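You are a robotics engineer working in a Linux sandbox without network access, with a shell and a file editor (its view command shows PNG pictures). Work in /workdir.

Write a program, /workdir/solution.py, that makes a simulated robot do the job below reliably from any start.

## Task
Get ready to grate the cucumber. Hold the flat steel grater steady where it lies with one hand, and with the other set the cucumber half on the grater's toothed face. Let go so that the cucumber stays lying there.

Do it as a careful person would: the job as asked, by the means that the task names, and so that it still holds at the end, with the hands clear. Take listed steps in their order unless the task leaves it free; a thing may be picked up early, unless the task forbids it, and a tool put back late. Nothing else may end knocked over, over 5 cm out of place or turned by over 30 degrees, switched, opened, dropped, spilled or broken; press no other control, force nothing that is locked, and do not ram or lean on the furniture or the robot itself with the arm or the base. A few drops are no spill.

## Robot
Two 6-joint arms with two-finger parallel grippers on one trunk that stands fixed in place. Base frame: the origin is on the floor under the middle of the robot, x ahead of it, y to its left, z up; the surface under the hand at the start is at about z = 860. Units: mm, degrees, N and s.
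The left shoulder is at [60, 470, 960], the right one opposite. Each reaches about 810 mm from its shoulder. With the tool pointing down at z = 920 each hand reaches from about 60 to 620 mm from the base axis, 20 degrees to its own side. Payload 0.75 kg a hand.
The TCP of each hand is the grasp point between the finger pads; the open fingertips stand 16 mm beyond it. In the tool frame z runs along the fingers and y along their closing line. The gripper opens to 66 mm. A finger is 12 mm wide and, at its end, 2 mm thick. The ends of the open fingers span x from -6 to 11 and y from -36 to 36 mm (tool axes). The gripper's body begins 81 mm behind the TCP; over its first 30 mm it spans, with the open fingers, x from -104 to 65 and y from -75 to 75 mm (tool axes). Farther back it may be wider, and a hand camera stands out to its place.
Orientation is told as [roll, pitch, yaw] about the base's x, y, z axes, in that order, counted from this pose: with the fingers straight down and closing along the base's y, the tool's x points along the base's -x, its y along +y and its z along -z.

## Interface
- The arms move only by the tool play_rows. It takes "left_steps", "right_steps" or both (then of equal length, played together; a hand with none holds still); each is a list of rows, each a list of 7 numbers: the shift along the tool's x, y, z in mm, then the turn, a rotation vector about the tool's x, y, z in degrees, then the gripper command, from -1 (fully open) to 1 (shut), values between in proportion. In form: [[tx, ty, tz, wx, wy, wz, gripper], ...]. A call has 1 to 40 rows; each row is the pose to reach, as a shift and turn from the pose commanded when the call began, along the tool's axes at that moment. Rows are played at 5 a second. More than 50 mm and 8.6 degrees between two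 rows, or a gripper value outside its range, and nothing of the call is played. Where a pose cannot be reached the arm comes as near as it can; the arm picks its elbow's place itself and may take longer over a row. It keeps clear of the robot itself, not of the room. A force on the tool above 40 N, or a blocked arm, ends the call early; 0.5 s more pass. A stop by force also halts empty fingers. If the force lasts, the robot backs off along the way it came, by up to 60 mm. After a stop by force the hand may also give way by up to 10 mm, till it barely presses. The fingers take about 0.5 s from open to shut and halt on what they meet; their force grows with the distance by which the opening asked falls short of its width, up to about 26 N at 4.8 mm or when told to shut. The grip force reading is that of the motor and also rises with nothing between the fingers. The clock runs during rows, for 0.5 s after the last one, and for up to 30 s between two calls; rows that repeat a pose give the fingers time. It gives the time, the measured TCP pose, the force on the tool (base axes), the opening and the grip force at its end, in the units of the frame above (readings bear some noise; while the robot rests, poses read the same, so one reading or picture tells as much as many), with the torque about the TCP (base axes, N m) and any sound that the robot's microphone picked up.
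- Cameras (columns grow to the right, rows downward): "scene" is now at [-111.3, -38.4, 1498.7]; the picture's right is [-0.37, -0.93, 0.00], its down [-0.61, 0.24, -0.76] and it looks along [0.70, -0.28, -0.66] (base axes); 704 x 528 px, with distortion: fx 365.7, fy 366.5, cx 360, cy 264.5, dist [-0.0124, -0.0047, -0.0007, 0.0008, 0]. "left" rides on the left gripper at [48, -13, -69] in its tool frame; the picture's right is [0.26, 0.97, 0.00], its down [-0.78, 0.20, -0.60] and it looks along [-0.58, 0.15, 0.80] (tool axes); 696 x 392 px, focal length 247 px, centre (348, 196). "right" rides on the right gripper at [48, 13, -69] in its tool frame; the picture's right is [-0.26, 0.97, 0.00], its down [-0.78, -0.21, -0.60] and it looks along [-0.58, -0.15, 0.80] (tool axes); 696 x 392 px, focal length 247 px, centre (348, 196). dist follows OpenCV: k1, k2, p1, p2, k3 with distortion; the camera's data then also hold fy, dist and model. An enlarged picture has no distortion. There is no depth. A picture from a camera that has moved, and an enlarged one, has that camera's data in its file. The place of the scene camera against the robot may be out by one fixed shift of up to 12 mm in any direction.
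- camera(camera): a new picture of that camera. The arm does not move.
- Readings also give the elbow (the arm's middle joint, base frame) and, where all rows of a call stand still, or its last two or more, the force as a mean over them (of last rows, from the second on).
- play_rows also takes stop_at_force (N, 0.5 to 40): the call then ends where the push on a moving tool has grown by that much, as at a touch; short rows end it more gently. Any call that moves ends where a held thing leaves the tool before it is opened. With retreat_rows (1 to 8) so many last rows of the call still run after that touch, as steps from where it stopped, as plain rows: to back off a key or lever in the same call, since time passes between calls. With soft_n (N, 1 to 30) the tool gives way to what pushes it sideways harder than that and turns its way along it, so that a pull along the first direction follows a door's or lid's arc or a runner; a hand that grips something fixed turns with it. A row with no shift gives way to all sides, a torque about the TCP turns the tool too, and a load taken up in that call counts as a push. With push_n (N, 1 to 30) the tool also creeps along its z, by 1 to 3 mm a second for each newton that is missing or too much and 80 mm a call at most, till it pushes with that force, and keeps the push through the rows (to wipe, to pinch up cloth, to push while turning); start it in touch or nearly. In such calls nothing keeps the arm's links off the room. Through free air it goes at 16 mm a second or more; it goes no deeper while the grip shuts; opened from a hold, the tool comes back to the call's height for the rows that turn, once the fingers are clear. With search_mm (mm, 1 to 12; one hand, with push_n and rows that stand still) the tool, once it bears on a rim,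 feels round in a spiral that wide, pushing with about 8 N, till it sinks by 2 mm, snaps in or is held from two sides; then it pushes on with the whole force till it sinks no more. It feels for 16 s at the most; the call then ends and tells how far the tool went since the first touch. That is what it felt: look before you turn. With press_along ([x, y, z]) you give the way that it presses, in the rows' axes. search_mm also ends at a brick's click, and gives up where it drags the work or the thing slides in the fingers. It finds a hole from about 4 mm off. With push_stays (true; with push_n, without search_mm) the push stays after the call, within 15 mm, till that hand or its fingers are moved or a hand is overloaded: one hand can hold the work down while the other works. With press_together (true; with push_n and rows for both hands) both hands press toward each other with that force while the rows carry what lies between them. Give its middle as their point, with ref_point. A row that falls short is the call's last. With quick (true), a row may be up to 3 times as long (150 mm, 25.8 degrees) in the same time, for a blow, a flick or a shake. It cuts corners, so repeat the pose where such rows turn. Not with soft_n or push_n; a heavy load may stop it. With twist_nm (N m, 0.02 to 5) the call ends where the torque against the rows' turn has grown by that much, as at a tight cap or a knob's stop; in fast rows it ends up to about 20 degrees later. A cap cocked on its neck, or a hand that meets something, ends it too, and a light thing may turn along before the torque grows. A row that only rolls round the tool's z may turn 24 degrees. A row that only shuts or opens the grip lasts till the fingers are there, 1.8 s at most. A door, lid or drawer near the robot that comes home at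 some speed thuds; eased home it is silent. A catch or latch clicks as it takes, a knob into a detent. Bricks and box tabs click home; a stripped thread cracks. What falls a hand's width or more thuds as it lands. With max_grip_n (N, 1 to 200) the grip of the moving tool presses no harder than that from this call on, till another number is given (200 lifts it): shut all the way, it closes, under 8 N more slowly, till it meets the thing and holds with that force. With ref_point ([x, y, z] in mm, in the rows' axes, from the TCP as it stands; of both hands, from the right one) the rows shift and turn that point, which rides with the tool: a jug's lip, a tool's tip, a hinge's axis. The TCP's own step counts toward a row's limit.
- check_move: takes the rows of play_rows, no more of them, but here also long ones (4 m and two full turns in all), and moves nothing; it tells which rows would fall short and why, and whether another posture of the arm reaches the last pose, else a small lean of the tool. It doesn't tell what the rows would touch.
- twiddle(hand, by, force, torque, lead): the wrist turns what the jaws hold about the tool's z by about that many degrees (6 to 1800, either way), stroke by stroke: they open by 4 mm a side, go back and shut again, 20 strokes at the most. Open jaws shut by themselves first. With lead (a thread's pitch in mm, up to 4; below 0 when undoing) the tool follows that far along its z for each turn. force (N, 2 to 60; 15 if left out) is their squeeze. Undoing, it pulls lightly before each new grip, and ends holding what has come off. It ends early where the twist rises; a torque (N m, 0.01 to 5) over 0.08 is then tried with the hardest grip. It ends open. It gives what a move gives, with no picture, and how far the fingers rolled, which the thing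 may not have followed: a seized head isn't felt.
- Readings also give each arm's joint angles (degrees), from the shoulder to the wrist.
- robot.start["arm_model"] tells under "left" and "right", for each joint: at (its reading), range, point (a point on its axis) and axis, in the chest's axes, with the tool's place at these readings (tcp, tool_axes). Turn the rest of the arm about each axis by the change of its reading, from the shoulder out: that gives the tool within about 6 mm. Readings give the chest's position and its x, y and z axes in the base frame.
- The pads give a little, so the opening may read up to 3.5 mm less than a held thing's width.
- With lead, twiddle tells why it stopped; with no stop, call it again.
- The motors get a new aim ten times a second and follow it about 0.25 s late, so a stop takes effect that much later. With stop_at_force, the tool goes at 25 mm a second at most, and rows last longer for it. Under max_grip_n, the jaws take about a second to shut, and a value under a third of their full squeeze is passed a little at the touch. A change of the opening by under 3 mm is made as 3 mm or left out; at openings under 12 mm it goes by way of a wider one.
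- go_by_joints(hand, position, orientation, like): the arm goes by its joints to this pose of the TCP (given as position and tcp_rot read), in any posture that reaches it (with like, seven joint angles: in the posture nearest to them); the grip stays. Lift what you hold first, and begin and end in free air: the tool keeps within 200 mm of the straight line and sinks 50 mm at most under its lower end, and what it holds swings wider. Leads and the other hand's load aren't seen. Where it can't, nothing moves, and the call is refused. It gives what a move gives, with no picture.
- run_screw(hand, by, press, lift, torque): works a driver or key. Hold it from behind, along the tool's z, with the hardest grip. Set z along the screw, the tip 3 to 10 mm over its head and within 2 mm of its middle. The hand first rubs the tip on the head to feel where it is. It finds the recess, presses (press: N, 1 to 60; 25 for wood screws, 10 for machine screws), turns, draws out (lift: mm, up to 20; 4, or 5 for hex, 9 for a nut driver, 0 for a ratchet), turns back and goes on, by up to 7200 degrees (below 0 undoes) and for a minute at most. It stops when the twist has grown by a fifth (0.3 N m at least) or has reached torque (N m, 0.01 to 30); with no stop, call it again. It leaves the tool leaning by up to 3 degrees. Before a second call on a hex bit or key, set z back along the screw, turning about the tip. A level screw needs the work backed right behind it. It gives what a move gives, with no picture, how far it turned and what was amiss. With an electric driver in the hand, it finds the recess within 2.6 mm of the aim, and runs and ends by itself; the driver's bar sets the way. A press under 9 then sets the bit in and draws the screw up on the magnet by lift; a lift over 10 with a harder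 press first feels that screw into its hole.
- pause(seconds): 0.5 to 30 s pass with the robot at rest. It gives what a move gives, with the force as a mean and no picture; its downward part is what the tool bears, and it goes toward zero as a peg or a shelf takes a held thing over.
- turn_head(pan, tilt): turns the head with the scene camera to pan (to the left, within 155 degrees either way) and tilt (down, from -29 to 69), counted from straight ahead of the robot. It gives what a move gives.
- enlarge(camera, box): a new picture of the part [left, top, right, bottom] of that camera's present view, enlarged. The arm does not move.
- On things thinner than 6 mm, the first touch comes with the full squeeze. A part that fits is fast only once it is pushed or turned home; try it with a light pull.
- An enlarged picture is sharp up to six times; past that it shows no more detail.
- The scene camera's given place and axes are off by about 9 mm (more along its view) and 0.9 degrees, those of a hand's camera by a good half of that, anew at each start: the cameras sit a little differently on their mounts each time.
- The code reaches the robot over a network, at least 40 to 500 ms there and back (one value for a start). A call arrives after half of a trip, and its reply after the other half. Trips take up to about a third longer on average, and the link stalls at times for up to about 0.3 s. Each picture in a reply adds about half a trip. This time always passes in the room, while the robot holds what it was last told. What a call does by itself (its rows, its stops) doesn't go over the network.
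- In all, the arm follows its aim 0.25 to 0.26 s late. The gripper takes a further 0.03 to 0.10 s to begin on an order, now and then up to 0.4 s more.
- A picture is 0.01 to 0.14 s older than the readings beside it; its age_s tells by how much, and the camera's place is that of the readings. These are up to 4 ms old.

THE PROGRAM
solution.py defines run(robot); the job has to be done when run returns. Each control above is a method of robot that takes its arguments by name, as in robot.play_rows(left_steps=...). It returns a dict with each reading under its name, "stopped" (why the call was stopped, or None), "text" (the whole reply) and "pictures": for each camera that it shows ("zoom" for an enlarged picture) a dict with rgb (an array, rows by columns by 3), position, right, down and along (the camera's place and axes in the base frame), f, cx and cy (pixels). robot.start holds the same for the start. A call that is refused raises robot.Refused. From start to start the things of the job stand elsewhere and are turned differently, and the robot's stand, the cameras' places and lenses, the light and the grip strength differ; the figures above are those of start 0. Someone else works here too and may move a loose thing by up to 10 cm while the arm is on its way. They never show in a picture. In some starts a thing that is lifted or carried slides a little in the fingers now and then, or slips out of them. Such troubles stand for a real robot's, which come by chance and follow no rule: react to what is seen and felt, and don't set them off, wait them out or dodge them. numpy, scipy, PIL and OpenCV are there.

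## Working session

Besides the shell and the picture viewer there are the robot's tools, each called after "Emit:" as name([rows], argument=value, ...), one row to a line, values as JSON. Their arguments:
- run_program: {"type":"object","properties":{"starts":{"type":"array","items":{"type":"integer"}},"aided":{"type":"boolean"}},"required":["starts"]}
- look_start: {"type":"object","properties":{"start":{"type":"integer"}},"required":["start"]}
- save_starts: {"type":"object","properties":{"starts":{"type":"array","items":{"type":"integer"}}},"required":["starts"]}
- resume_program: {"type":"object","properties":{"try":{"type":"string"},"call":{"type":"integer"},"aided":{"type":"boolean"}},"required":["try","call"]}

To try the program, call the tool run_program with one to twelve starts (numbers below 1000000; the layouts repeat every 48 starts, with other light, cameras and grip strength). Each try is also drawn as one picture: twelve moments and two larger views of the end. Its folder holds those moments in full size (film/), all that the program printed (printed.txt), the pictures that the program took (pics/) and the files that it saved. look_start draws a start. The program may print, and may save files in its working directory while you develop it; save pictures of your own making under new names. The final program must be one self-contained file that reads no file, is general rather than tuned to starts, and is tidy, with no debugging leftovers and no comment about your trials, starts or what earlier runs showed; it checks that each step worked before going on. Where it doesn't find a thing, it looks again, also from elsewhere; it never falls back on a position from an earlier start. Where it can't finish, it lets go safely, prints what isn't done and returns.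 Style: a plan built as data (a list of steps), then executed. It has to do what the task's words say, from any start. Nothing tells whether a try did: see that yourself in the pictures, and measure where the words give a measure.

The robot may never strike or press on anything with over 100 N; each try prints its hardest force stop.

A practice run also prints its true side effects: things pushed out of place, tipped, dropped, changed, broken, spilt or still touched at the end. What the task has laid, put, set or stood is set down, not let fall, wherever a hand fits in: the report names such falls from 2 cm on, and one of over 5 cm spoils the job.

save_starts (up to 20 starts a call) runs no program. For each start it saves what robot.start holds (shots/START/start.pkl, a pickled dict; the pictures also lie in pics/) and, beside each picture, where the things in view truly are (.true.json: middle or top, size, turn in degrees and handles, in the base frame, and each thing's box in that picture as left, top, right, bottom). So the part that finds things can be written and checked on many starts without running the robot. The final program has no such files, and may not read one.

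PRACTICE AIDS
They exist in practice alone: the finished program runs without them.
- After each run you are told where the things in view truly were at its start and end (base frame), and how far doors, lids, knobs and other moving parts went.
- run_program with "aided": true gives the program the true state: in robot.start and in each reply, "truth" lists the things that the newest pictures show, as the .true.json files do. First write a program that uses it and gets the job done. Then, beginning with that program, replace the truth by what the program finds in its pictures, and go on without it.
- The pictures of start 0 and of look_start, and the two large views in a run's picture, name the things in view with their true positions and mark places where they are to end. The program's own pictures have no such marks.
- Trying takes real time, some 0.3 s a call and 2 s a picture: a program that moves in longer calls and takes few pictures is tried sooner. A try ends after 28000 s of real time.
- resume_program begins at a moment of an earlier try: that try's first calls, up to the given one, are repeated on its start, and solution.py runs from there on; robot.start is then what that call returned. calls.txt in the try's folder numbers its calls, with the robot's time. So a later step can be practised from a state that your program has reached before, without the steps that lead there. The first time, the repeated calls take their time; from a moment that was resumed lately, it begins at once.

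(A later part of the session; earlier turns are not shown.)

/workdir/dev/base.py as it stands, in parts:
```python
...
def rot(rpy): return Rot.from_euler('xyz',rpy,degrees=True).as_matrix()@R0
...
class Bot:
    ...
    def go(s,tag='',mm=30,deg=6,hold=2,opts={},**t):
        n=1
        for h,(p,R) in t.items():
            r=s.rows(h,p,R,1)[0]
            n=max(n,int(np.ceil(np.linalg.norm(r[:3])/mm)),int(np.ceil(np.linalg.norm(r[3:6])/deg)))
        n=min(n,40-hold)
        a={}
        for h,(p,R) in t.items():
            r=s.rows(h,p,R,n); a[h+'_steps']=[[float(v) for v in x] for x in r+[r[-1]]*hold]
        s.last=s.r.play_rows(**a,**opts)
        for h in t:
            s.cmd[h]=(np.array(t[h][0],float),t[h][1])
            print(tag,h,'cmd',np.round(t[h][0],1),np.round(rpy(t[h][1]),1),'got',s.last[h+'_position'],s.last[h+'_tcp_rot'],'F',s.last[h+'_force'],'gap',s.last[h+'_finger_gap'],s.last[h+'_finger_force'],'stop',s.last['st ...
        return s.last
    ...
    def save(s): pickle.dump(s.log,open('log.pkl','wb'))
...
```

View /workdir/dev/v.png

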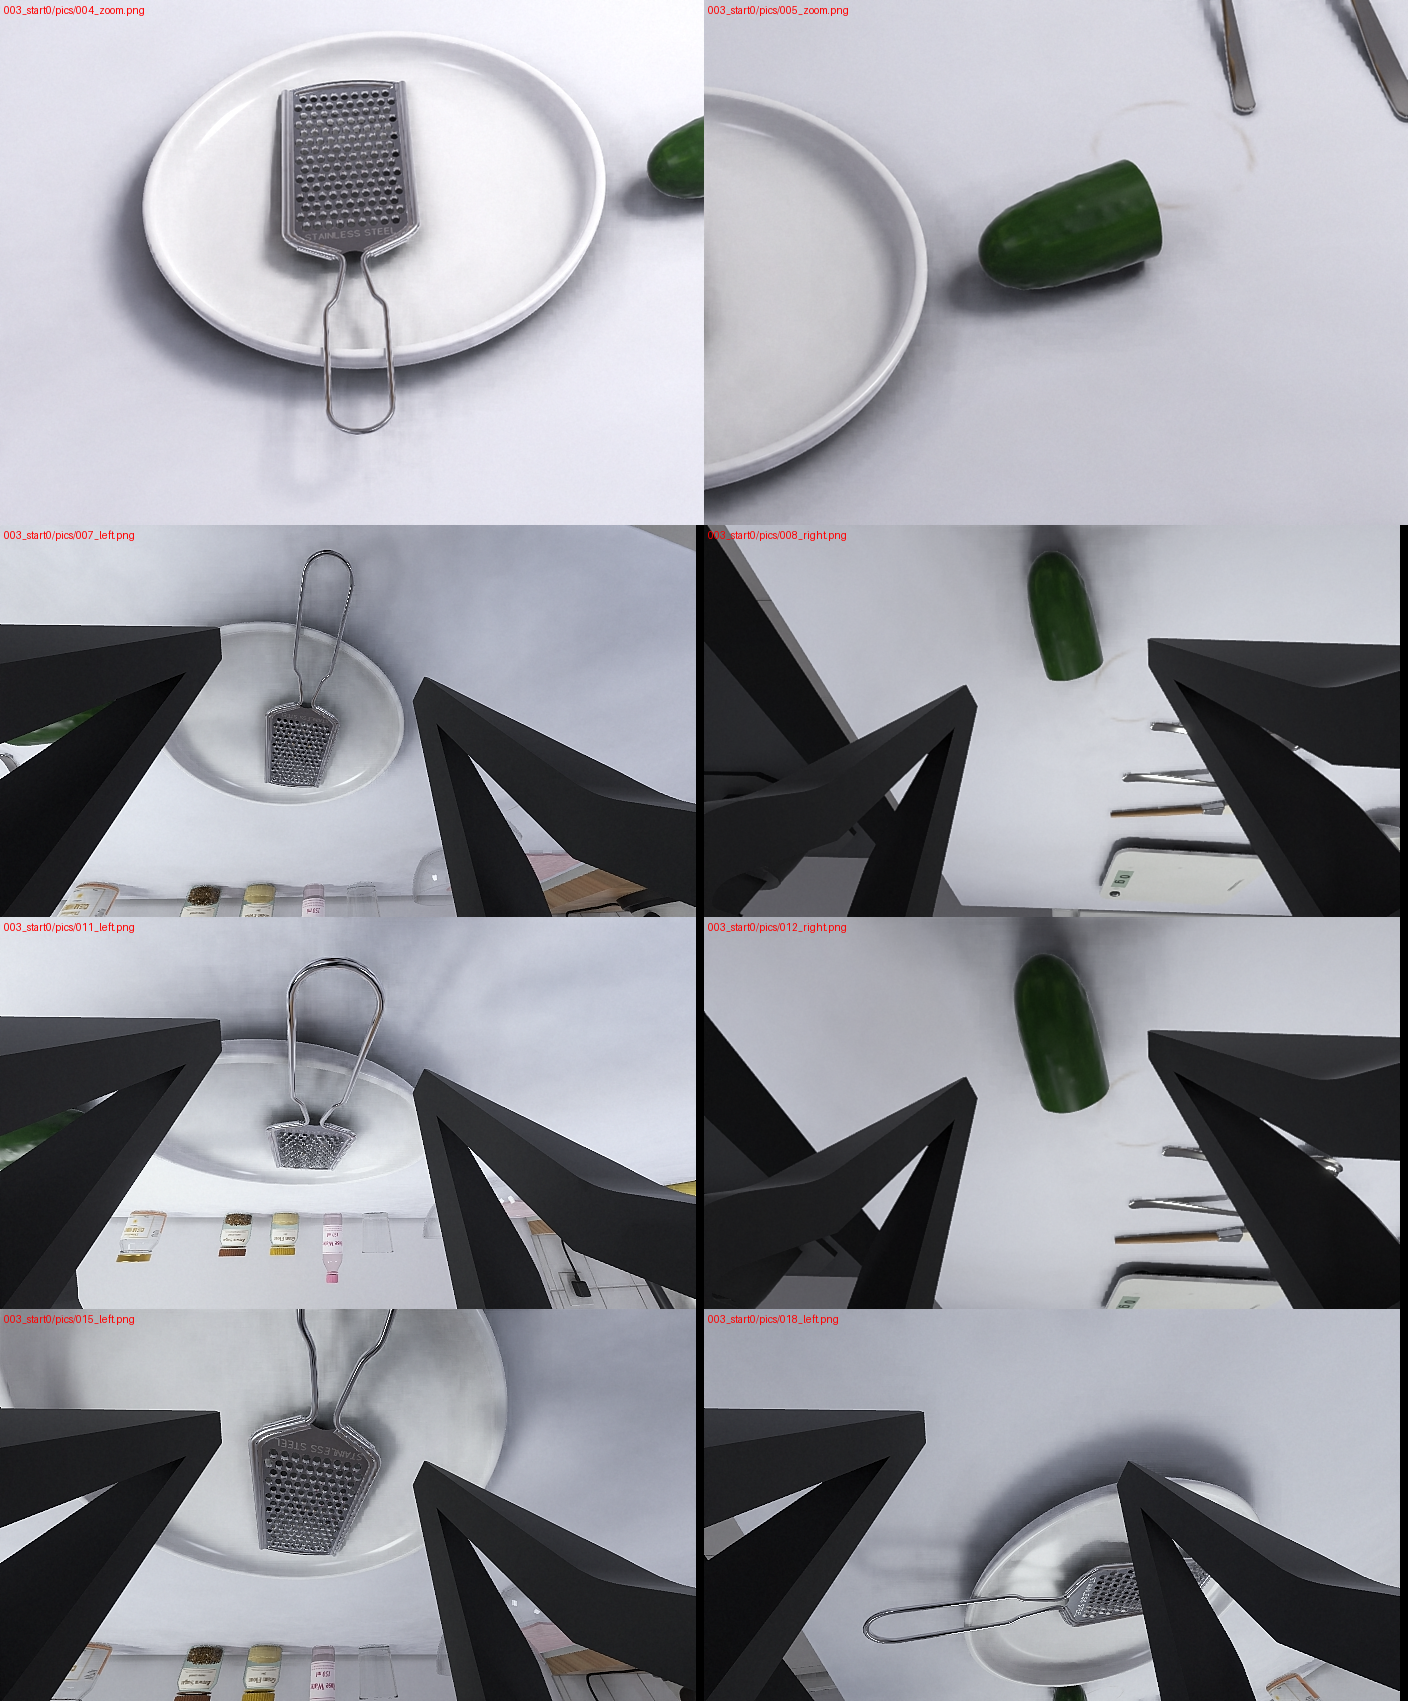

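```bash
cd /workdir; cat > dev/kin.py <<'E'
import numpy as np, pickle
from scipy.spatial.transform import Rotation as Rot
from scipy.optimize import least_squares
from base import rot,rpy
class Arm:
    def __init__(s,start,h):
        m=start['arm_model'][h]; s.idx=[i for i,a in enumerate(m['axis']) if np.linalg.norm(a)>.5]
        C=np.array(start['chest position']); 
        s.at=np.array(m['at'])[s.idx]; s.pt=np.array(m['point'])[s.idx]+C; s.ax=np.array(m['axis'])[s.idx]
        s.ax/=np.linalg.norm(s.ax,axis=1)[:,None]
        s.rng=np.array(m['range'])[s.idx]; s.tcp=np.array(m['tcp'])+C; s.R=np.array(m['tool_axes']).T
    def fk(s,q):
        R=np.eye(3); t=np.zeros(3)
        for a,p,d in zip(s.ax,s.pt,np.radians(q-s.at)):
            Q=Rot.from_rotvec(a*d).as_matrix(); t=t+R@(p-Q@p); R=R@Q
        return R@s.tcp+t,R@s.R
    def ik(s,p,R,q0):
        def f(q):
            a,B=s.fk(q); return np.r_[a-p,200*Rot.from_matrix(B@R.T).as_rotvec()]
        r=least_squares(f,q0); return r.x,np.linalg.norm(r.fun)
E
cd dev; python3 -c "
from kin import *
np.set_printoptions(precision=1,suppress=True)
S=pickle.load(open('../shots/0/start.pkl','rb'))
L=dict(pickle.load(open('../runs/003_start0/log.pkl','rb')))
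for t,h,p,r in [('head','left',[300,350,1080],[0,0,0]),('head','right',[280,-400,1080],[0,0,0]),('l1','left',[366,13,998],[0,0,0]),('l1','right',[497,-167,979],[0,0,-75]),('l2','left',[366,13,938],[0,-20,0]),('l2','right',[497,-167,934],[0,0,-75])]:
    A=Arm(S,h); q=np.array(L[t][h+'_joint angles'])[A.idx]
    a,B=A.fk(q); qc,e=A.ik(np.array(p),rot(r),q)
    print(t,h,'fk-read',a-L[t][h+'_position'],'q',q,'q-qc',q-qc,e)
for t in ('l2','l2c','r2c','s2c'): print(t,L[t]['clock'],L[t]['left_position'],L[t]['left_tcp_rot'],L[t]['left_force'],L[t]['right_position'], [ (x['name'],x['centre']) for x in L[t]['truth'] if x['name']=='grater'])
for t in L: print(t,[ (x['name'],x['centre'],x['yaw']) for x in L[t]['truth'] if x['name']=='grater'])
"
```

```text
head left fk-read [ 0.3 -0.4 -0.1] q [ 27.3 -17.2 104.6  -0.7  92.7  27.3] q-qc [ 0.8 -0.1  0.5 -0.7 -0.3  0.8] 7.400480469491055e-12
head right fk-read [ 0.2 -0.3  0.2] q [ 17.5 -23.9 110.    0.4  94.2  17.8] q-qc [-0.2  0.2 -0.   0.4  0.   0.2] 1.7394341339000743e-13
l1 left fk-read [-0.4 -0.3 -0.3] q [ 56.3  46.5  31.   -0.9 103.6  56.1] q-qc [ 0.1 -0.4  2.6 -0.9 -1.1 -0. ] 7.050123211680554e-13
l1 right fk-read [ 0.  -0.1  0.1] q [ 34.5  37.5  49.1   0.3  93.3 109.3] q-qc [-0.2 -0.7  1.1  0.3 -0.5 -0.4] 3.0274256967093258e-12
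l2 left fk-read [ 0.4  0.  -0.3] q [ 62.5  37.3  65.1 -19.3  72.4  66.7] q-qc [-0.   2.8  0.4 -0.8  0.2 -0.1] 6.354294249384832e-13
l2 right fk-read [0.2 0.3 0.5] q [ 34.6  38.   55.9   0.3  85.6 109.4] q-qc [-0.1 -0.3 -0.5  0.3  0.3 -0.3] 6.233480856442678e-13
l2 10.6 [366.1, 17.6, 910.0] [3.6, -19.0, -1.4] [12.9, -24.0, 1.3] [497.8, -167.1, 939.1] [('grater', [466.0, 13.0, 878.0])]Traceback (most recent call last):
  File "<string>", line 10, in <module>
    for t in ('l2','l2c','r2c','s2c'): print(t,L[t]['clock'],L[t]['left_position'],L[t]['left_tcp_rot'],L[t]['left_force'],L[t]['right_position'], [ (x['name'],x['centre']) for x in L[t]['truth'] if x['name']=='grater'])
                                               ~~~~^^^^^^^^^
KeyError: 'clock'
```

```bash
cd /workdir; cat dev/base.py > solution.py; cat >> solution.py <<'E'
def run(robot):
    b=Bot(robot); rng=np.random.default_rng(int(robot.start['right_position'][0]*10))
    out=[]
    def rec(tag,r,hs=('left','right')):
        out.append((tag,{h:(b.cmd[h][0].copy(),b.cmd[h][1].copy()) for h in hs},{k:v for k,v in r.items() if k not in('pictures','truth')}))
    def tilt(th,psi): return rot([0,-th,psi])
    L0=np.array([380,140,1030.]); R0_=np.array([500,-110,1030.])
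    RL=tilt(20,-30); RR=tilt(40,45)
    rec('go',b.go(left=(L0,RL),right=(R0_,RR)))
    for k in range(3):
        b.last=robot.pause(seconds=0.5*(k+1)); rec('pause',b.last)
    seq=[(0,0,-30),(0,0,-10),(0,0,-5),(0,0,-2),(0,0,2),(0,0,5),(0,0,5),(0,0,5),(0,0,5),(0,0,5),(0,0,5),(0,0,10),(0,0,10),(0,0,-5),(0,0,-5),(0,0,-5),(0,0,-5),(0,0,-5),(0,0,-10),
         (5,0,0),(5,0,0),(5,0,0),(10,0,0),(-5,0,0),(-5,0,0),(-5,0,0),(-10,0,0),(-10,0,0),(0,5,0),(0,5,0),(0,10,0),(0,-5,0),(0,-5,0),(0,-10,0),(0,-10,0)]
    pl,pr=L0.copy(),R0_.copy()
    for d in seq:
        pl=pl+np.array(d)*[1,-1,1]; pr=pr+np.array(d)
        rec('step',b.go(left=(pl,RL),right=(pr,RR),mm=10))
        if d[2] in(10,-10): b.last=robot.pause(seconds=2); rec('pause',b.last)
    for k in range(30):
        pl=L0+rng.uniform([-80,0,-20],[10,120,60]); pr=R0_+rng.uniform([-130,-200,-20],[10,0,60])
        rec('rand',b.go(left=(pl,tilt(rng.uniform(15,30),rng.uniform(-40,-10))),right=(pr,tilt(rng.uniform(30,45),rng.uniform(20,50))),mm=rng.choice([10,30])))
    pickle.dump(out,open('sid.pkl','wb'))
E
sed -i "s/^            print(tag,h,'cmd'/            if tag: print(tag,h,'cmd'/" solution.py dev/base.py
```

```text
(no output)
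```

Emit:
run_program(starts=[0,1])

```text
start 0: the program ran to its end; ended at 129 s after 73 calls; force stops 0; side effects: none; picture: runs/004_start0/film.png
truly, at the start (base frame, mm): grater middle [466.0, 13.0, 878.0], turned -90.0 degrees; cucumber half middle [497.0, -167.0, 879.0], turned -75.0 degrees; sponge middle [630.0, 670.0, 876.0]; plate middle [500.0, 0.0, 871.0], turned -90.0 degrees; dish brush middle [580.0, 980.0, 930.0], turned -82.0 degrees; tea strainer middle [630.0, 500.0, 884.0], turned 75.0 degrees
truly, at the end (base frame, mm): grater middle [466.0, 13.0, 878.0], turned -90.0 degrees; cucumber half middle [497.0, -167.0, 879.0], turned -75.0 degrees; plate middle [500.0, 0.0, 871.0], turned -90.0 degrees; teaspoon middle [650.0, -275.0, 867.0], turned -6.0 degrees; small glass bowl middle [640.0, 300.0, 884.0], turned -90.0 degrees; spoon middle [660.0, -335.0, 869.0], turned 3.0 degrees; mask brush middle [640.0, -396.0, 864.0], turned 8.0 degrees; tea strainer middle [630.0, 500.0, 884.0], turned 75.0 degrees
truly, parts that move: kitchen scale tare button slides from 0 (shut) to 2 (open) mm: -0 at the start, -0 to -0 on the way, -0 at the end

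start 1: the program ran to its end; ended at 147 s after 73 calls; force stops 0; side effects: none; picture: runs/004_start1/film.png
truly, at the start (base frame, mm): grater middle [466.0, 13.0, 878.0], turned -90.0 degrees; cucumber half middle [580.0, -188.0, 879.0], turned 106.0 degrees; plate middle [500.0, 0.0, 871.0], turned -90.0 degrees; small glass bowl middle [640.0, 300.0, 884.0], turned -90.0 degrees; teaspoon middle [650.0, -275.0, 867.0], turned -6.0 degrees
truly, at the end (base frame, mm): grater middle [466.0, 13.0, 878.0], turned -90.0 degrees; cucumber half middle [580.0, -188.0, 879.0], turned 106.0 degrees; plate middle [500.0, 0.0, 871.0], turned -90.0 degrees; small glass bowl middle [640.0, 300.0, 884.0], turned -90.0 degrees; teaspoon middle [650.0, -275.0, 867.0], turned -6.0 degrees; mask brush middle [640.0, -396.0, 864.0], turned 8.0 degrees; spoon middle [660.0, -335.0, 869.0], turned 3.0 degrees; tea strainer middle [630.0, 500.0, 884.0], turned 75.0 degrees
truly, parts that move: kitchen scale tare button slides from 0 (shut) to 2 (open) mm: -0 at the start, -0 to -0 on the way, -0 at the end
```

```bash
cd /workdir/dev; cat > sid.py <<'E'
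from kin import *
import sys
np.set_printoptions(precision=1,suppress=True,linewidth=200)
def jac(A,q):
    p,R=A.fk(q); J=[]
    for j in range(6):
        d=np.zeros(6); d[j]=.01; a,B=A.fk(q+d)
        J.append(np.r_[(a-p)/1000,Rot.from_matrix(B@R.T).as_rotvec()]/np.radians(.01))
    return np.array(J).T
if __name__=='__main__':
  st=int(sys.argv[1]); h=sys.argv[2]
  S=pickle.load(open(f'../shots/{st}/start.pkl','rb'))
  D=pickle.load(open(f'../runs/004_start{st}/sid.pkl','rb'))
  A=Arm(S,h); prev=None; E=[];T=[]
  for k,(tag,c,r) in enumerate(D):
    q=np.array(r[h+'_joint angles'])[A.idx]; p,R=c[h]
    qc,e=A.ik(p,R,q); tau=jac(A,q).T@np.r_[r[h+'_force'],r[h+'_torque']]
    dq=qc-prev if prev is not None else qc*0; prev=qc
    E.append(q-qc);T.append(tau)
    if k<int(sys.argv[3]): print(tag[:2],p,'dp',np.array(r[h+'_position'])-p,'dq',dq[:3],'e',q-qc,'tau',tau[:3], 'short' if 'out of reach' in r['text'] else '')
  E=np.array(E);T=np.array(T)
  for j in range(6):
    c=np.polyfit(E[:,j],T[:,j],1); print(j,np.round(c,3).tolist(),np.round(np.std(T[:,j]-np.polyval(c,E[:,j])),3),'range',E[:,j].min().round(2),E[:,j].max().round(2))
E
python3 sid.py 0 right 58; python3 sid.py 0 left 0;  python3 sid.py 1 right 0; python3 sid.py 1 left 0
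```

```text
go [ 500. -110. 1030.] dp [-2.4  0.1  5.6] dq [0. 0. 0.] e [ 0.  -0.6 -0.   0.2  0.5 -0.1] tau [ 0.6 -1.5  0.2] 
pa [ 500. -110. 1030.] dp [-2.1  0.   5.5] dq [-0.  0. -0.] e [ 0.  -0.6 -0.   0.2  0.4 -0.1] tau [ 1.  -1.8 -0.4] 
pa [ 500. -110. 1030.] dp [-2.   0.   5.2] dq [0. 0. 0.] e [ 0.  -0.6 -0.   0.2  0.4 -0.1] tau [ 0.7 -1.8 -0.2] 
pa [ 500. -110. 1030.] dp [-1.8 -0.1  4.8] dq [ 0. -0.  0.] e [ 0.  -0.5 -0.   0.2  0.3 -0.1] tau [ 0.6 -1.4  0.2] 
st [ 500. -110. 1000.] dp [-0.8  0.5  7.1] dq [0.  1.2 4.1] e [ 0.  -0.7 -0.2  0.1  0.2 -0.1] tau [ 0.2 -3.7 -3.8] 
st [ 500. -110.  990.] dp [0.2 1.  7.5] dq [0.  0.5 1.2] e [ 0.  -0.5 -0.6  0.1  0.5  0.1] tau [ 0.2 -4.1 -3.8] 
pa [ 500. -110.  990.] dp [-0.1  0.9  6.9] dq [-0. -0.  0.] e [ 0.  -0.5 -0.5  0.2  0.4  0. ] tau [-0.2 -3.2 -3. ] 
st [ 500. -110.  985.] dp [0.3 1.5 7.4] dq [0.  0.3 0.6] e [ 0.  -0.3 -0.6  0.3  0.4 -0.2] tau [-0.2 -3.7 -3.7] 
st [ 500. -110.  983.] dp [-0.1  1.1  7.2] dq [0.  0.1 0.2] e [ 0.  -0.4 -0.5  0.2  0.5 -0.1] tau [-0.5 -3.  -2.5] 
st [ 500. -110.  985.] dp [-0.2  1.1  4.8] dq [-0.  -0.1 -0.2] e [ 0.  -0.3 -0.2  0.3  0.2 -0.2] tau [ 0.4 -1.4  0.3] 
st [ 500. -110.  990.] dp [-1.4  0.4 -1.1] dq [-0.  -0.3 -0.6] e [ 0.  -0.1  0.3  0.5 -0.2 -0.5] tau [0.5 1.4 4.2] 
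st [ 500. -110.  995.] dp [-2.6 -0.4 -6.6] dq [-0.  -0.3 -0.6] e [ 0.   0.2  0.7  0.5 -0.1 -0.6] tau [0.6 2.4 4.7] 
st [ 500. -110. 1000.] dp [-2.3 -0.3 -9. ] dq [-0.  -0.2 -0.6] e [ 0.   0.4  0.8  0.5 -0.3 -0.6] tau [0.8 3.4 4.7] 
st [ 500. -110. 1005.] dp [ -1.9   0.  -11.4] dq [-0.  -0.2 -0.6] e [-0.1  0.7  0.8  0.5 -0.3 -0.6] tau [0.2 3.4 4.7] 
st [ 500. -110. 1010.] dp [ -1.7   0.2 -12.6] dq [-0.  -0.2 -0.7] e [-0.1  0.9  0.7  0.5 -0.2 -0.5] tau [0.5 3.9 4.5] 
st [ 500. -110. 1015.] dp [ -1.1   0.2 -14.1] dq [-0.  -0.2 -0.7] e [-0.1  1.   0.5  0.3 -0.2 -0.4] tau [-0.5  4.1  4.6] 
st [ 500. -110. 1025.] dp [ -1.1   0.5 -18.5] dq [-0.  -0.4 -1.4] e [-0.1  1.4  0.7  0.5 -0.3 -0.5] tau [0.  4.  3.5] 
pa [ 500. -110. 1025.] dp [ -0.6   0.6 -16.9] dq [ 0. -0.  0.] e [-0.1  1.4  0.6  0.4 -0.3 -0.5] tau [-0.2  3.7  2.4] 
st [ 500. -110. 1035.] dp [ -0.9   0.8 -21.1] dq [-0.  -0.3 -1.5] e [-0.1  1.6  0.9  0.5 -0.5 -0.6] tau [0.5 5.2 3.9] 
pa [ 500. -110. 1035.] dp [ -0.7   0.6 -19.1] dq [-0.  0. -0.] e [-0.1  1.5  0.7  0.5 -0.4 -0.6] tau [0.1 4.5 3.4] 
st [ 500. -110. 1030.] dp [  0.5   1.  -13.5] dq [0.  0.1 0.7] e [-0.1  1.3  0.1  0.4  0.1 -0.4] tau [ 0.4 -0.5 -5.2] 
st [ 500. -110. 1025.] dp [  0.8   1.  -10.3] dq [0.  0.2 0.7] e [-0.1  1.2 -0.3  0.3  0.3 -0.3] tau [-0.1 -1.1 -5.1] 
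st [ 500. -110. 1020.] dp [ 1.6  0.9 -6.9] dq [0.  0.2 0.7] e [-0.1  1.  -0.5  0.2  0.4 -0.2] tau [-0.1 -1.1 -4.4] 
st [ 500. -110. 1015.] dp [ 0.4  0.3 -6.5] dq [0.  0.2 0.7] e [-0.1  0.7 -0.2  0.2  0.3 -0.2] tau [-0.2 -1.6 -4.9] 
st [ 500. -110. 1010.] dp [ 0.9  0.9 -2.6] dq [0.  0.2 0.7] e [-0.1  0.5 -0.4  0.3  0.3 -0.3] tau [ 0.4 -2.1 -4.3] 
st [ 500. -110. 1000.] dp [0.7 0.3 2. ] dq [0.  0.4 1.3] e [-0.1  0.  -0.5  0.3  0.4 -0.2] tau [-0.2 -2.6 -3.9] 
pa [ 500. -110. 1000.] dp [0.6 0.4 1.3] dq [-0. -0.  0.] e [-0.2  0.  -0.4  0.3  0.4 -0.3] tau [ 0.4 -1.7 -2.5] 
st [ 505. -110. 1000.] dp [-2.5  0.1  2.1] dq [-0.4  0.7 -1.1] e [ 0.1 -0.5  0.4  0.2 -0.1 -0.1] tau [1.1 1.3 5.5] 
st [ 510. -110. 1000.] dp [-3.3 -0.1  1.4] dq [-0.4  0.8 -1.2] e [ 0.1 -0.6  0.7  0.3 -0.2 -0.1] tau [0.8 1.7 5.9] 
st [ 515. -110. 1000.] dp [-2.7 -0.2  1.2] dq [-0.4  0.8 -1.2] e [ 0.1 -0.5  0.6  0.3 -0.  -0.2] tau [1.  1.4 5.6] 
st [ 525. -110. 1000.] dp [-2.8  0.3  1.3] dq [-0.7  1.6 -2.5] e [ 0.1 -0.4  0.5  0.2 -0.1 -0. ] tau [1.1 1.8 6.1] 
st [ 520. -110. 1000.] dp [ 0.9 -0.4 -2. ] dq [ 0.4 -0.8  1.2] e [-0.2  0.4 -0.3  0.5  0.4 -0.5] tau [-0.5 -2.1 -4.1] 
st [ 515. -110. 1000.] dp [ 1.3 -0.2 -9.6] dq [ 0.4 -0.8  1.2] e [-0.2  1.2 -0.3  0.5  0.4 -0.5] tau [-0.2 -1.3 -5.2] 
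st [ 510. -110. 1000.] dp [  2.    0.2 -14.6] dq [ 0.4 -0.8  1.2] e [-0.3  1.7 -0.4  0.5  0.4 -0.6] tau [-1.   0.7 -4.8] 
st [ 500. -110. 1000.] dp [  0.9  -0.2 -14.7] dq [ 0.8 -1.5  2.3] e [-0.3  1.5 -0.1  0.5  0.2 -0.6] tau [-1.5  0.1 -5.4] 
st [ 490. -110. 1000.] dp [  1.5   0.4 -13.9] dq [ 0.8 -1.5  2.2] e [-0.2  1.6 -0.4  0.4  0.4 -0.5] tau [-1.2  0.4 -5.1] 
st [ 490. -105. 1000.] dp [ -1.1  -1.  -13.6] dq [ 0.5  0.6 -0.9] e [-0.1  1.   0.4  0.4  0.1 -0.3] tau [-0.6  4.   4.5] 
st [ 490. -100. 1000.] dp [-0.4 -1.  -6.3] dq [ 0.5  0.6 -0.9] e [-0.2  0.4  0.3  0.4 -0.1 -0.4] tau [-0.3  2.8  5. ] 
st [ 490.  -90. 1000.] dp [-0.7 -2.3  2.7] dq [ 1.   1.2 -1.8] e [-0.3 -0.6  0.4  0.4 -0.  -0.6] tau [-0.6  1.9  5.6] 
st [ 490.  -95. 1000.] dp [0.1 1.  2. ] dq [-0.5 -0.6  0.9] e [ 0.   0.  -0.5  0.3  0.3 -0.2] tau [ 0.7 -1.8 -3.5] 
st [ 490. -100. 1000.] dp [ 0.3  1.1 -3.9] dq [-0.5 -0.6  0.9] e [-0.1  0.6 -0.5  0.4  0.5 -0.3] tau [-0.  -1.9 -4.9] 
st [ 490. -110. 1000.] dp [  0.4   2.  -12.6] dq [-1.  -1.2  1.8] e [ 0.   1.6 -0.5  0.3  0.5 -0.2] tau [ 0.4  0.1 -5.1] 
st [ 490. -120. 1000.] dp [  0.6   0.4 -12.6] dq [-1.1 -1.1  1.7] e [-0.1  1.5 -0.3  0.5  0.5 -0.6] tau [-0.   0.1 -5.1] 
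ra [ 381.  -174.1 1060.9] dp [ 3.3  1.3 -5.6] dq [  8.4 -25.4  21.3] e [-0.3  1.  -0.   0.4 -0.6 -0.5] tau [-0.4  0.1 -4.5] 
ra [ 397.6 -212.3 1054.4] dp [ 1.   1.8 -4.3] dq [-4.5 -1.7  2.9] e [ 0.   0.8 -0.4  0.3  0.3 -0.1] tau [ 0.2 -0.2 -4.7] 
ra [ 474.1 -210.5 1017.6] dp [-3.1 -0.2  1.8] dq [-14.   16.9 -15.3] e [ 0.1 -0.6  0.5  0.2 -0.   0. ] tau [1.3 1.2 5.4] 
ra [ 471.6 -154.2 1017.7] dp [-2.3 -1.   2.1] dq [ 11.7   6.9 -11.1] e [ 0.1 -0.7  0.8 -0.2 -0.4  0.2] tau [-1.4  1.9  5.8] 
ra [ 399.6 -200.3 1040.2] dp [ 1.8 -0.2 -6.8] dq [  7.1 -20.9  27.3] e [-0.3  1.  -0.1  0.6 -0.1 -0.4] tau [ 0.6 -0.1 -4.6] 
ra [ 489.9 -156.1 1067.4] dp [-3.8 -0.6  1.4] dq [-13.8  19.4 -31.9] e [ 0.2 -0.6  0.7 -0.1 -0.1  0.3] tau [0.9 1.9 6. ] 
ra [ 413.1 -217.7 1082. ] dp [ 3.1  1.3 -6. ] dq [  3.8 -16.6  15.5] e [-0.2  1.  -0.   0.1 -0.4  0. ] tau [-0.4 -0.6 -5.1] 
ra [ 396.4 -290.6 1079.9] dp [ 3.3  1.2 -4. ] dq [-18.7 -12.3  16.7] e [-0.3  1.  -0.2  0.7 -0.1 -0.7] tau [-0.5 -0.  -4.4] 
ra [ 406.1 -231.9 1079.4] dp [-2.4 -2.4  1.2] dq [ 18.2   8.1 -10.5] e [-0.4 -0.8  0.6  0.7 -0.2 -0.6] tau [-0.1  1.7  5.6] 
ra [ 396.7 -150.1 1031.3] dp [-2.5 -3.5 -0.3] dq [12.4 10.6 -2.6] e [-0.1 -0.7  0.9 -0.  -0.1  0.1] tau [-1.   1.1  5. ] 
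ra [ 491.9 -147.7 1049.4] dp [-3.4 -3.1 -0.2] dq [ -8.3  10.3 -14.4] e [-0.2 -0.7  0.7  0.8  0.3 -0.6] tau [-0.1  0.6  4.9] 
ra [ 451.4 -150.1 1081.4] dp [  3.5   1.1 -10.8] dq [ 1.7 -6.9  2.7] e [-0.2  1.3 -0.2 -0.   0.   0.3] tau [ 0.4 -0.4 -5.5] 
ra [ 395.3 -204.6 1016.2] dp [ 0.4  1.6 -5.2] dq [ -4.3 -12.3  27.4] e [ 0.1  1.  -0.5  0.2  0.5  0.1] tau [ 0.8  0.3 -4.2] 
ra [ 482.5 -113.  1035.4] dp [-1.2 -2.3  1.3] dq [  5.4  24.1 -35.9] e [-0.3 -0.5  0.6  0.8 -0.2 -0.6] tau [-0.4  1.6  5.9] 
ra [ 453.1 -292.  1057.7] dp [ 2.4  2.1 -5.5] dq [-23.1 -22.3  23.6] e [ 0.2  1.  -0.3 -0.  -0.2  0.6] tau [-0.3  0.5 -4.2] 
0 [2.264, 0.188] 0.531 range -0.58 0.19
1 [0.549, 0.221] 2.055 range -0.8 1.74
2 [8.615, -0.797] 2.072 range -0.64 0.91
3 [0.122, -0.031] 0.166 range -0.17 1.37
4 [-1.734, 0.163] 2.36 range -0.72 0.95
5 [-0.042, -0.019] 0.036 range -1.44 0.62
0 [1.048, -0.642] 0.516 range 0.12 1.34
1 [0.196, 0.301] 1.632 range -0.31 2.23
2 [7.801, -3.765] 1.972 range -0.37 1.26
3 [-0.072, -0.101] 0.187 range -1.91 -0.97
4 [-2.767, -0.043] 2.114 range -0.49 0.71
5 [-0.015, 0.023] 0.032 range 0.14 1.81
0 [1.926, 0.235] 0.547 range -0.44 0.43
1 [0.499, 0.286] 1.792 range -0.98 1.8
2 [7.765, -0.568] 1.966 range -0.74 1.17
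3 [-0.028, 0.02] 0.163 range -0.31 1.22
4 [-3.526, 0.489] 1.981 range -0.72 0.7
5 [-0.033, -0.029] 0.052 range -1.23 0.56
0 [1.075, 0.116] 0.504 range -0.4 0.23
1 [0.021, 0.591] 1.839 range -0.93 1.42
2 [8.11, -0.907] 1.844 range -0.69 0.94
3 [-0.161, 0.057] 0.204 range -0.11 0.75
4 [-3.275, -0.385] 2.046 range -0.63 0.66
5 [0.025, 0.01] 0.029 range -0.37 0.51
```

```bash
cd /workdir/dev; cat > rect.py <<'E'
import pickle,numpy as np,cv2
from PIL import Image
L=dict(pickle.load(open('../runs/003_start0/log.pkl','rb')))
def proj(p,X):
    d=X-p['position']; z=d@p['along']
    return np.stack([p['cx']+p['f']*(d@p['right'])/z,p['cy']+p['f']*(d@p['down'])/z],-1)
p=L['zoomg']['pictures']['zoom']
s=4
xs=np.arange(310,640,1/s); ys=np.arange(90,-60,-1/s)
X,Y=np.meshgrid(xs,ys)
Z=878-(X-466)*.0803
uv=proj(p,np.stack([X,Y,Z],-1)).astype(np.float32)
im=cv2.remap(p['rgb'],uv[...,0],uv[...,1],cv2.INTER_CUBIC)
for x in range(310,640,10):
    cv2.line(im,((x-310)*s,0),((x-310)*s,12 if x%50 else 25),(255,0,0)); 
    if x%50==0: cv2.putText(im,str(x),((x-310)*s,40),0,.5,(255,0,0))
for y in range(90,-60,-10):
    cv2.line(im,(0,(90-y)*s),(12,(90-y)*s),(255,0,0)); cv2.putText(im,str(y),(14,(90-y)*s+4),0,.4,(255,0,0))
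Image.fromarray(im).save('v.png')
E
python3 rect.py
```

```text
(no output)
```

View /workdir/dev/v.png

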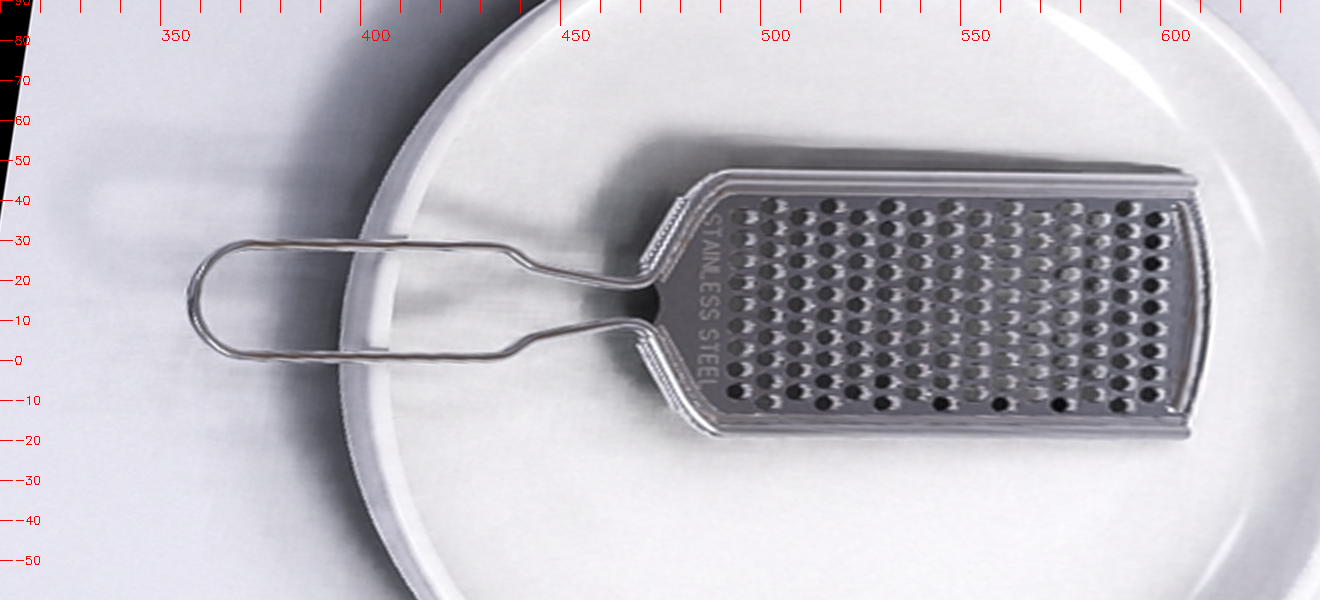

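```bash
cd /workdir/dev; cat > core.py <<'E'
import numpy as np
import cv2
from scipy.spatial.transform import Rotation

DOWN = np.diag([-1.0, 1.0, -1.0])
UP = np.array([0.0, 0.0, 1.0])


def turn(vector):
    """Rotation matrix of a rotation vector given in degrees."""
    return cv2.Rodrigues(np.radians(np.asarray(vector, float)))[0]


def turn_of(matrix):
    return Rotation.from_matrix(matrix).as_rotvec(degrees=True)


def pose(position, axes):
    result = np.eye(4)
    result[:3, :3], result[:3, 3] = axes, position
    return result


def shifted(frame, shift):
    return pose(frame[:3, 3] + shift, frame[:3, :3])


def apply(frame, points):
    return np.asarray(points, float) @ frame[:3, :3].T + frame[:3, 3]


def blend(first, second, share):
    axes = turn(share * turn_of(second[:3, :3] @ first[:3, :3].T)) @ first[:3, :3]
    return pose(first[:3, 3] + share * (second[:3, 3] - first[:3, 3]), axes)


def apart(first, second):
    return (np.linalg.norm(second[:3, 3] - first[:3, 3]),
            np.linalg.norm(turn_of(first[:3, :3].T @ second[:3, :3])))


def tool_axes(heading, pitch=0.0, roll=0.0):
    """Fingers down, leaned toward the heading by pitch and to the left of it by roll."""
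    return turn([0, 0, heading]) @ turn([roll, 0, 0]) @ turn([0, -pitch, 0]) @ DOWN


class Arm:
    def __init__(self, robot, side):
        self.robot, self.side = robot, side
        model = robot.start["arm_model"][side]
        chest = np.array(robot.start["chest position"], float)
        self.used = [i for i, axis in enumerate(model["axis"]) if np.linalg.norm(axis) > 0.5]
        self.zero = np.array(model["at"], float)[self.used]
        self.limits = np.array(model["range"], float)[self.used]
        self.points = np.array(model["point"], float)[self.used] + chest
        self.axes = np.array(model["axis"], float)[self.used]
        self.axes /= np.linalg.norm(self.axes, axis=1, keepdims=True)
        self.home = pose(np.array(model["tcp"]) + chest, Rotation.from_matrix(np.array(model["tool_axes"]).T).as_matrix())
        self.grip = -1.0
        self.read(robot.start)
        self.command = self.pose.copy()
        self.lead = np.array([[0.15, 0.55, 0.35, 0.3, 0.35, 0.3], [-0.15, -1.3, -0.6, -0.3, -0.35, -0.3]])

    def read(self, reply):
        self.reply = reply
        angles = Rotation.from_euler("xyz", reply[self.side + "_tcp_rot"], degrees=True)
        self.pose = pose(reply[self.side + "_position"], angles.as_matrix() @ DOWN)
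        self.joints = self.solve(self.pose, np.array(reply[self.side + "_joint angles"], float)[self.used])[0]
        self.gap = reply[self.side + "_finger_gap"]

    def forward(self, joints):
        frame, lines = np.eye(4), []
        for axis, point, angle in zip(self.axes, self.points, joints - self.zero):
            lines.append((frame[:3, :3] @ axis, apply(frame, point)))
            spin = turn(axis * angle)
            frame = frame @ pose(point - spin @ point, spin)
        return frame @ self.home, np.array(lines)

    def solve(self, target, joints):
        for _ in range(40):
            frame, lines = self.forward(joints)
            miss = np.r_[target[:3, 3] - frame[:3, 3], 200 * cv2.Rodrigues(target[:3, :3] @ frame[:3, :3].T)[0].ravel()]
            if np.linalg.norm(miss) < 0.03:
                break
            jac = np.c_[np.cross(lines[:, 0], frame[:3, 3] - lines[:, 1]), 200 * lines[:, 0]].T
            step = np.degrees(np.linalg.solve(jac.T @ jac + 4 * np.eye(6), jac.T @ miss))
            joints = np.clip(joints + step * min(1, 20 / np.abs(step).max()), *self.limits.T)
        return joints, np.linalg.norm(miss) < 0.5

    def play(self, commands, hold=2, **options):
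        path, last = [], self.command
        for target in commands:
            mm, degrees = apart(last, target)
            count = int(max(mm / 45, degrees / 8)) + 1
            path += [blend(last, target, (k + 1) / count) for k in range(count)]
            last = target
        path += [last] * hold
        for k in range(0, len(path), 40):
            back = np.linalg.inv(self.command)
            rows = [[*map(float, (back @ p)[:3, 3]), *map(float, turn_of((back @ p)[:3, :3])), self.grip] for p in path[k:k + 40]]
            self.read(self.robot.play_rows(**{self.side + "_steps": rows}, **options))
            self.command = path[k:k + 40][-1]
            if self.reply["stopped"] or "out of reach" in self.reply["text"]:
                print('!!', self.side, self.reply["stopped"], [l for l in self.reply["text"].split('\n') if 'reach' in l])
                self.command = self.pose.copy()
                return False
        return True

    def move(self, *targets, step=25.0):
        track, last = [self.joints], self.pose
        for target in targets:
            mm, degrees = apart(last, target)
            count = int(max(mm / step, degrees / min(6.0, step / 3))) + 1
            for k in range(count):
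                joints, found = self.solve(blend(last, target, (k + 1) / count), track[-1])
                if not found:
                    print('!! no ik', self.side, blend(last, target, (k + 1) / count)[:3, 3], joints)
                    return False
                track.append(joints)
            last = target
        lead = self.solve(self.command, self.joints)[0] - self.joints
        anchor, way, commands = self.joints.copy(), np.zeros(6), []
        for joints in track[1:]:
            moved = np.abs(joints - anchor) > 0.12
            way[moved] = np.sign(joints - anchor)[moved]
            anchor[moved] = joints[moved]
            lead = np.where(way > 0, np.maximum(lead, self.lead[0]) if len(track) < 4 else self.lead[0], np.where(way < 0, np.minimum(lead, self.lead[1]) if len(track) < 4 else self.lead[1], lead))
            commands.append(self.forward(joints + lead)[0])
        done = self.play(commands)
        if done:
            left = self.solve(self.command, self.joints)[0] - self.joints
            self.trace = (track[-1] - track[0], lead, left, self.joints - track[-1])
            for j in np.nonzero(way * (self.joints - track[0]) > 0.3)[0]:
                row = int(way[j] < 0)
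                self.lead[row, j] += 0.6 * (left[j] - self.lead[row, j])
        return done

    def settle(self, target, within=1.5, tries=4):
        for _ in range(tries):
            if apart(self.pose, target)[0] < within:
                break
            self.move(target, step=8)
        return apart(self.pose, target)[0]

    def fingers(self, grip, rows=4, **options):
        self.grip = float(grip)
        return self.play([], hold=rows, **options)
E
cat > exp1.py <<'E'
import pickle
np.set_printoptions(precision=1,suppress=True,linewidth=200)
def thing(rep,n):
    return [x for x in rep['truth'] if x['name']==n][0]
LOG=[]
def snap(robot,arm,tag,cam=None):
    r=robot.camera(camera=cam or arm.side); LOG.append((tag,r,arm.pose.copy(),arm.joints.copy(),arm.gap)); return r
def run(robot):
    L,R=Arm(robot,'left'),Arm(robot,'right')
    def mv(a,T,step=25,settle=True):
        a.move(T,step=step); e=[a.pose[:3,3]-T[:3,3]]
        if settle:
            for k in range(3):
                if apart(a.pose,T)[0]<1.5: break
                a.move(T,step=8); e.append(a.pose[:3,3]-T[:3,3])
        print('  mv',T[:3,3],*e,'rot',round(apart(a.pose,T)[1],1),'q',a.joints,'F',a.reply[a.side+'_force'])
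    mv(L,pose([300,330,1080],tool_axes(0)),settle=False)
    robot.turn_head(pan=-8,tilt=48)
    g=np.array(thing(robot.start,'grater')['centre']); face=g+[60,0,-4]
    def cuc():
        r=robot.camera(camera='scene')
        try: c=thing(r,'cucumber half')
        except IndexError: c=thing(robot.camera(camera='right'),'cucumber half')
        print('TRUE',c['centre'],c['yaw'],c['tilt'],c['foot_top_z'],'rel face',np.array(c['centre'])-face,'grater',[(x['centre'],x['yaw']) for x in r['truth'] if x['name']=='grater'])
        return np.array(c['centre']),c['yaw']
    pitch=25
    for k,hd in enumerate([0,30,45,60,90,15]):
        c,y=cuc()
        h=(y-35+90)%180-90+35
        A=tool_axes(h,pitch); G=pose(c+[0,0,7],A)
        mv(R,shifted(G,[0,0,70]-30*A[:,2]),settle=False); snap(robot,R,'hover')
        mv(R,shifted(G,[0,0,35]),step=10); snap(robot,R,'near')
        mv(R,G,step=6); snap(robot,R,'at')
        R.fingers(1); print('gap',R.gap,R.reply['right_finger_force']); snap(robot,R,'shut')
        mv(R,shifted(G,[0,0,60]),step=10,settle=False); snap(robot,R,'lift'); cuc()
        P=pose(face+[0,0,28],tool_axes(hd,pitch))
        mv(R,shifted(P,[0,0,45]),settle=False); snap(robot,R,'over');
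        mv(R,shifted(P,[0,0,15]),step=6); cuc()
        for dz in (8,4,0,-4,-8):
            z0=R.pose[2,3]; R.play([shifted(R.command,[0,0,-4 if dz<8 else -7])]); print('   down',dz,R.pose[:3,3]-P[:3,3],R.reply['right_force'])
            if R.pose[2,3]>z0-1.3: break
        cuc(); snap(robot,R,'down')
        R.fingers(-1); print('released at heading',hd); cuc(); snap(robot,R,'open')
        mv(R,shifted(R.pose,[0,0,70]-30*R.pose[:3,2]),step=10,settle=False); cuc(); snap(robot,R,'after')
        robot.pause(seconds=3); cuc()
    pickle.dump(LOG,open('log.pkl','wb'))
E
cat core.py exp1.py > ../solution.py
```

```text
(no output)
```

Emit:
run_program(starts=[35], aided=true)

```text
start 35: the program ran to its end; ended at 201 s after 202 calls; force stops 0; side effects: none; picture: runs/005_start35/film.png
truly, at the start (base frame, mm): grater middle [416.0, -37.0, 878.0], turned -90.0 degrees; cucumber half middle [440.0, -265.0, 879.0], turned -40.0 degrees; plate middle [450.0, -50.0, 871.0], turned -90.0 degrees; teaspoon middle [600.0, -325.0, 867.0], turned -6.0 degrees; spoon middle [610.0, -385.0, 869.0], turned 3.0 degrees; mask brush middle [590.0, -446.0, 864.0], turned 8.0 degrees; small glass bowl middle [590.0, 250.0, 884.0], turned -90.0 degrees; kitchen scale tare button middle [540.0, -659.0, 879.0], slid to -0.0 (shut 0.0, open 2.0); kitchen scale middle [630.0, -610.0, 869.0], turned -94.0 degrees
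truly, at the end (base frame, mm): grater middle [413.0, -36.0, 878.0], turned -90.0 degrees; cucumber half middle [479.0, -30.0, 893.0], turned 15.0 degrees; plate middle [450.0, -50.0, 871.0], turned -90.0 degrees; small glass bowl middle [590.0, 250.0, 884.0], turned -90.0 degrees; teaspoon middle [600.0, -325.0, 867.0], turned -6.0 degrees; tea strainer middle [580.0, 450.0, 884.0], turned 75.0 degrees; spoon middle [610.0, -385.0, 869.0], turned 3.0 degrees; large glass bowl middle [750.0, 285.0, 895.0], turned -90.0 degrees
truly, parts that move: kitchen scale tare button slides from 0 (shut) to 2 (open) mm: -0 at the start, -0 to -0 on the way, -0 at the end
8.0], -90.0)]
   down 8 [0.  0.  6.9] [3.6, 3.5, 5.9]
   down 4 [ 0.1 -0.2  3.5] [3.2, 3.8, 6.0]
   down 0 [0.6 0.8 1.6] [2.9, 3.1, 7.7]
   down -4 [1.3 0.9 0.1] [11.0, 8.8, 11.0]
   down -8 [1.9 1.3 0. ] [8.9, 5.6, 12.4]
TRUE [478.0, -36.0, 893.0] 89.0 128 [860.0, 925.0] rel face [ 2.  1. 19.] grater [([414.0, -36.0, 878.0], -90.0)]
released at heading 90
TRUE [491.0, -36.0, 892.0] 86.0 166 [863.0, 920.0] rel face [15.  1. 18.] grater [([414.0, -36.0, 878.0], -90.0)]
  mv [477.2 -50.4 991.2] [-0.5 -0.5  3.1] rot 0.6 q [ 39.   38.2  48.7  19.1  76.7 -52.6] F [-2.7, -1.3, -8.3]
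TRUE [491.0, -36.0, 892.0] 85.0 166 [864.0, 920.0] rel face [15.  1. 18.] grater [([414.0, -36.0, 878.0], -90.0)]
TRUE [491.0, -36.0, 892.0] 85.0 166 [864.0, 920.0] rel face [15.  1. 18.] grater [([414.0, -36.0, 878.0], -90.0)]
TRUE [491.0, -36.0, 892.0] 85.0 166 [864.0, 920.0] rel face [15.  1. 18.] grater [([414.0, -36.0, 878.0], -90.0)]
  mv [489.9 -48.6 996.2] [0.3 0.3 5.4] rot 0.6 q [ 38.6  40.9  42.5  18.2  78.9 -47.4] F [-24.4, -19.8, -8.8]
  mv [491. -36. 934.] [ 0.8 -0.2  0.1] rot 0.2 q [ 39.5  43.6  50.4  18.8  68.8 -49.6] F [5.4, 3.1, 5.7]
  mv [491. -36. 899.] [ 0.   0.1 -1.3] rot 0.2 q [ 39.5  44.8  55.3  19.8  63.1 -52. ] F [4.1, 4.0, 5.3]
gap 37.1 23.5
  mv [491. -36. 959.] [-0.8 -0.4 -4.2] rot 0.4 q [ 39.5  43.5  46.6  18.6  73.1 -48.4] F [-0.6, -1.8, -10.1]
TRUE [489.0, -36.0, 950.0] 85.0 166 [923.0, 978.0] rel face [13.  1. 76.] grater [([413.0, -36.0, 878.0], -90.0)]
  mv [476. -37. 947.] [ 1.  -0.8  1.6] rot 0.3 q [ 50.8  37.8  58.1 -16.2  64.   40.4] F [-15.8, -21.5, -4.5]
  mv [476. -37. 917.] [-0.6 -1.1 -2.1] [1.8 3.  1.3] [-2.1 -2.7 -6. ] [-0.2 -0.6 -2. ] rot 0.3 q [ 50.9  39.3  61.9 -16.8  59.6  41.8] F [-0.7, -0.4, -8.2]
TRUE [470.0, -35.0, 909.0] 16.0 168 [882.0, 935.0] rel face [-6.  2. 35.] grater [([413.0, -36.0, 878.0], -90.0)]
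   down 8 [ 1.5  1.9 14.5] [12.9, 15.0, -0.9]
TRUE [472.0, -32.0, 910.0] 15.0 169 [883.0, 937.0] rel face [-4.  5. 36.] grater [([413.0, -36.0, 878.0], -90.0)]
released at heading 15
TRUE [479.0, -30.0, 893.0] 15.0 164 [867.0, 919.0] rel face [ 3.  7. 19.] grater [([413.0, -36.0, 878.0], -90.0)]
  mv [ 465.   -38.7 1013.9] [ 0.2  0.4 -0.5] rot 0.2 q [ 51.7  35.1  50.5 -15.1  73.8  38.3] F [0.4, 0.3, -8.7]
TRUE [479.0, -30.0, 893.0] 15.0 164 [867.0, 919.0] rel face [ 3.  7. 19.] grater [([413.0, -36.0, 878.0], -90.0)]
TRUE [479.0, -30.0, 893.0] 15.0 164 [867.0, 919.0] rel face [ 3.  7. 19.] grater [([413.0, -36.0, 878.0], -90.0)]
```

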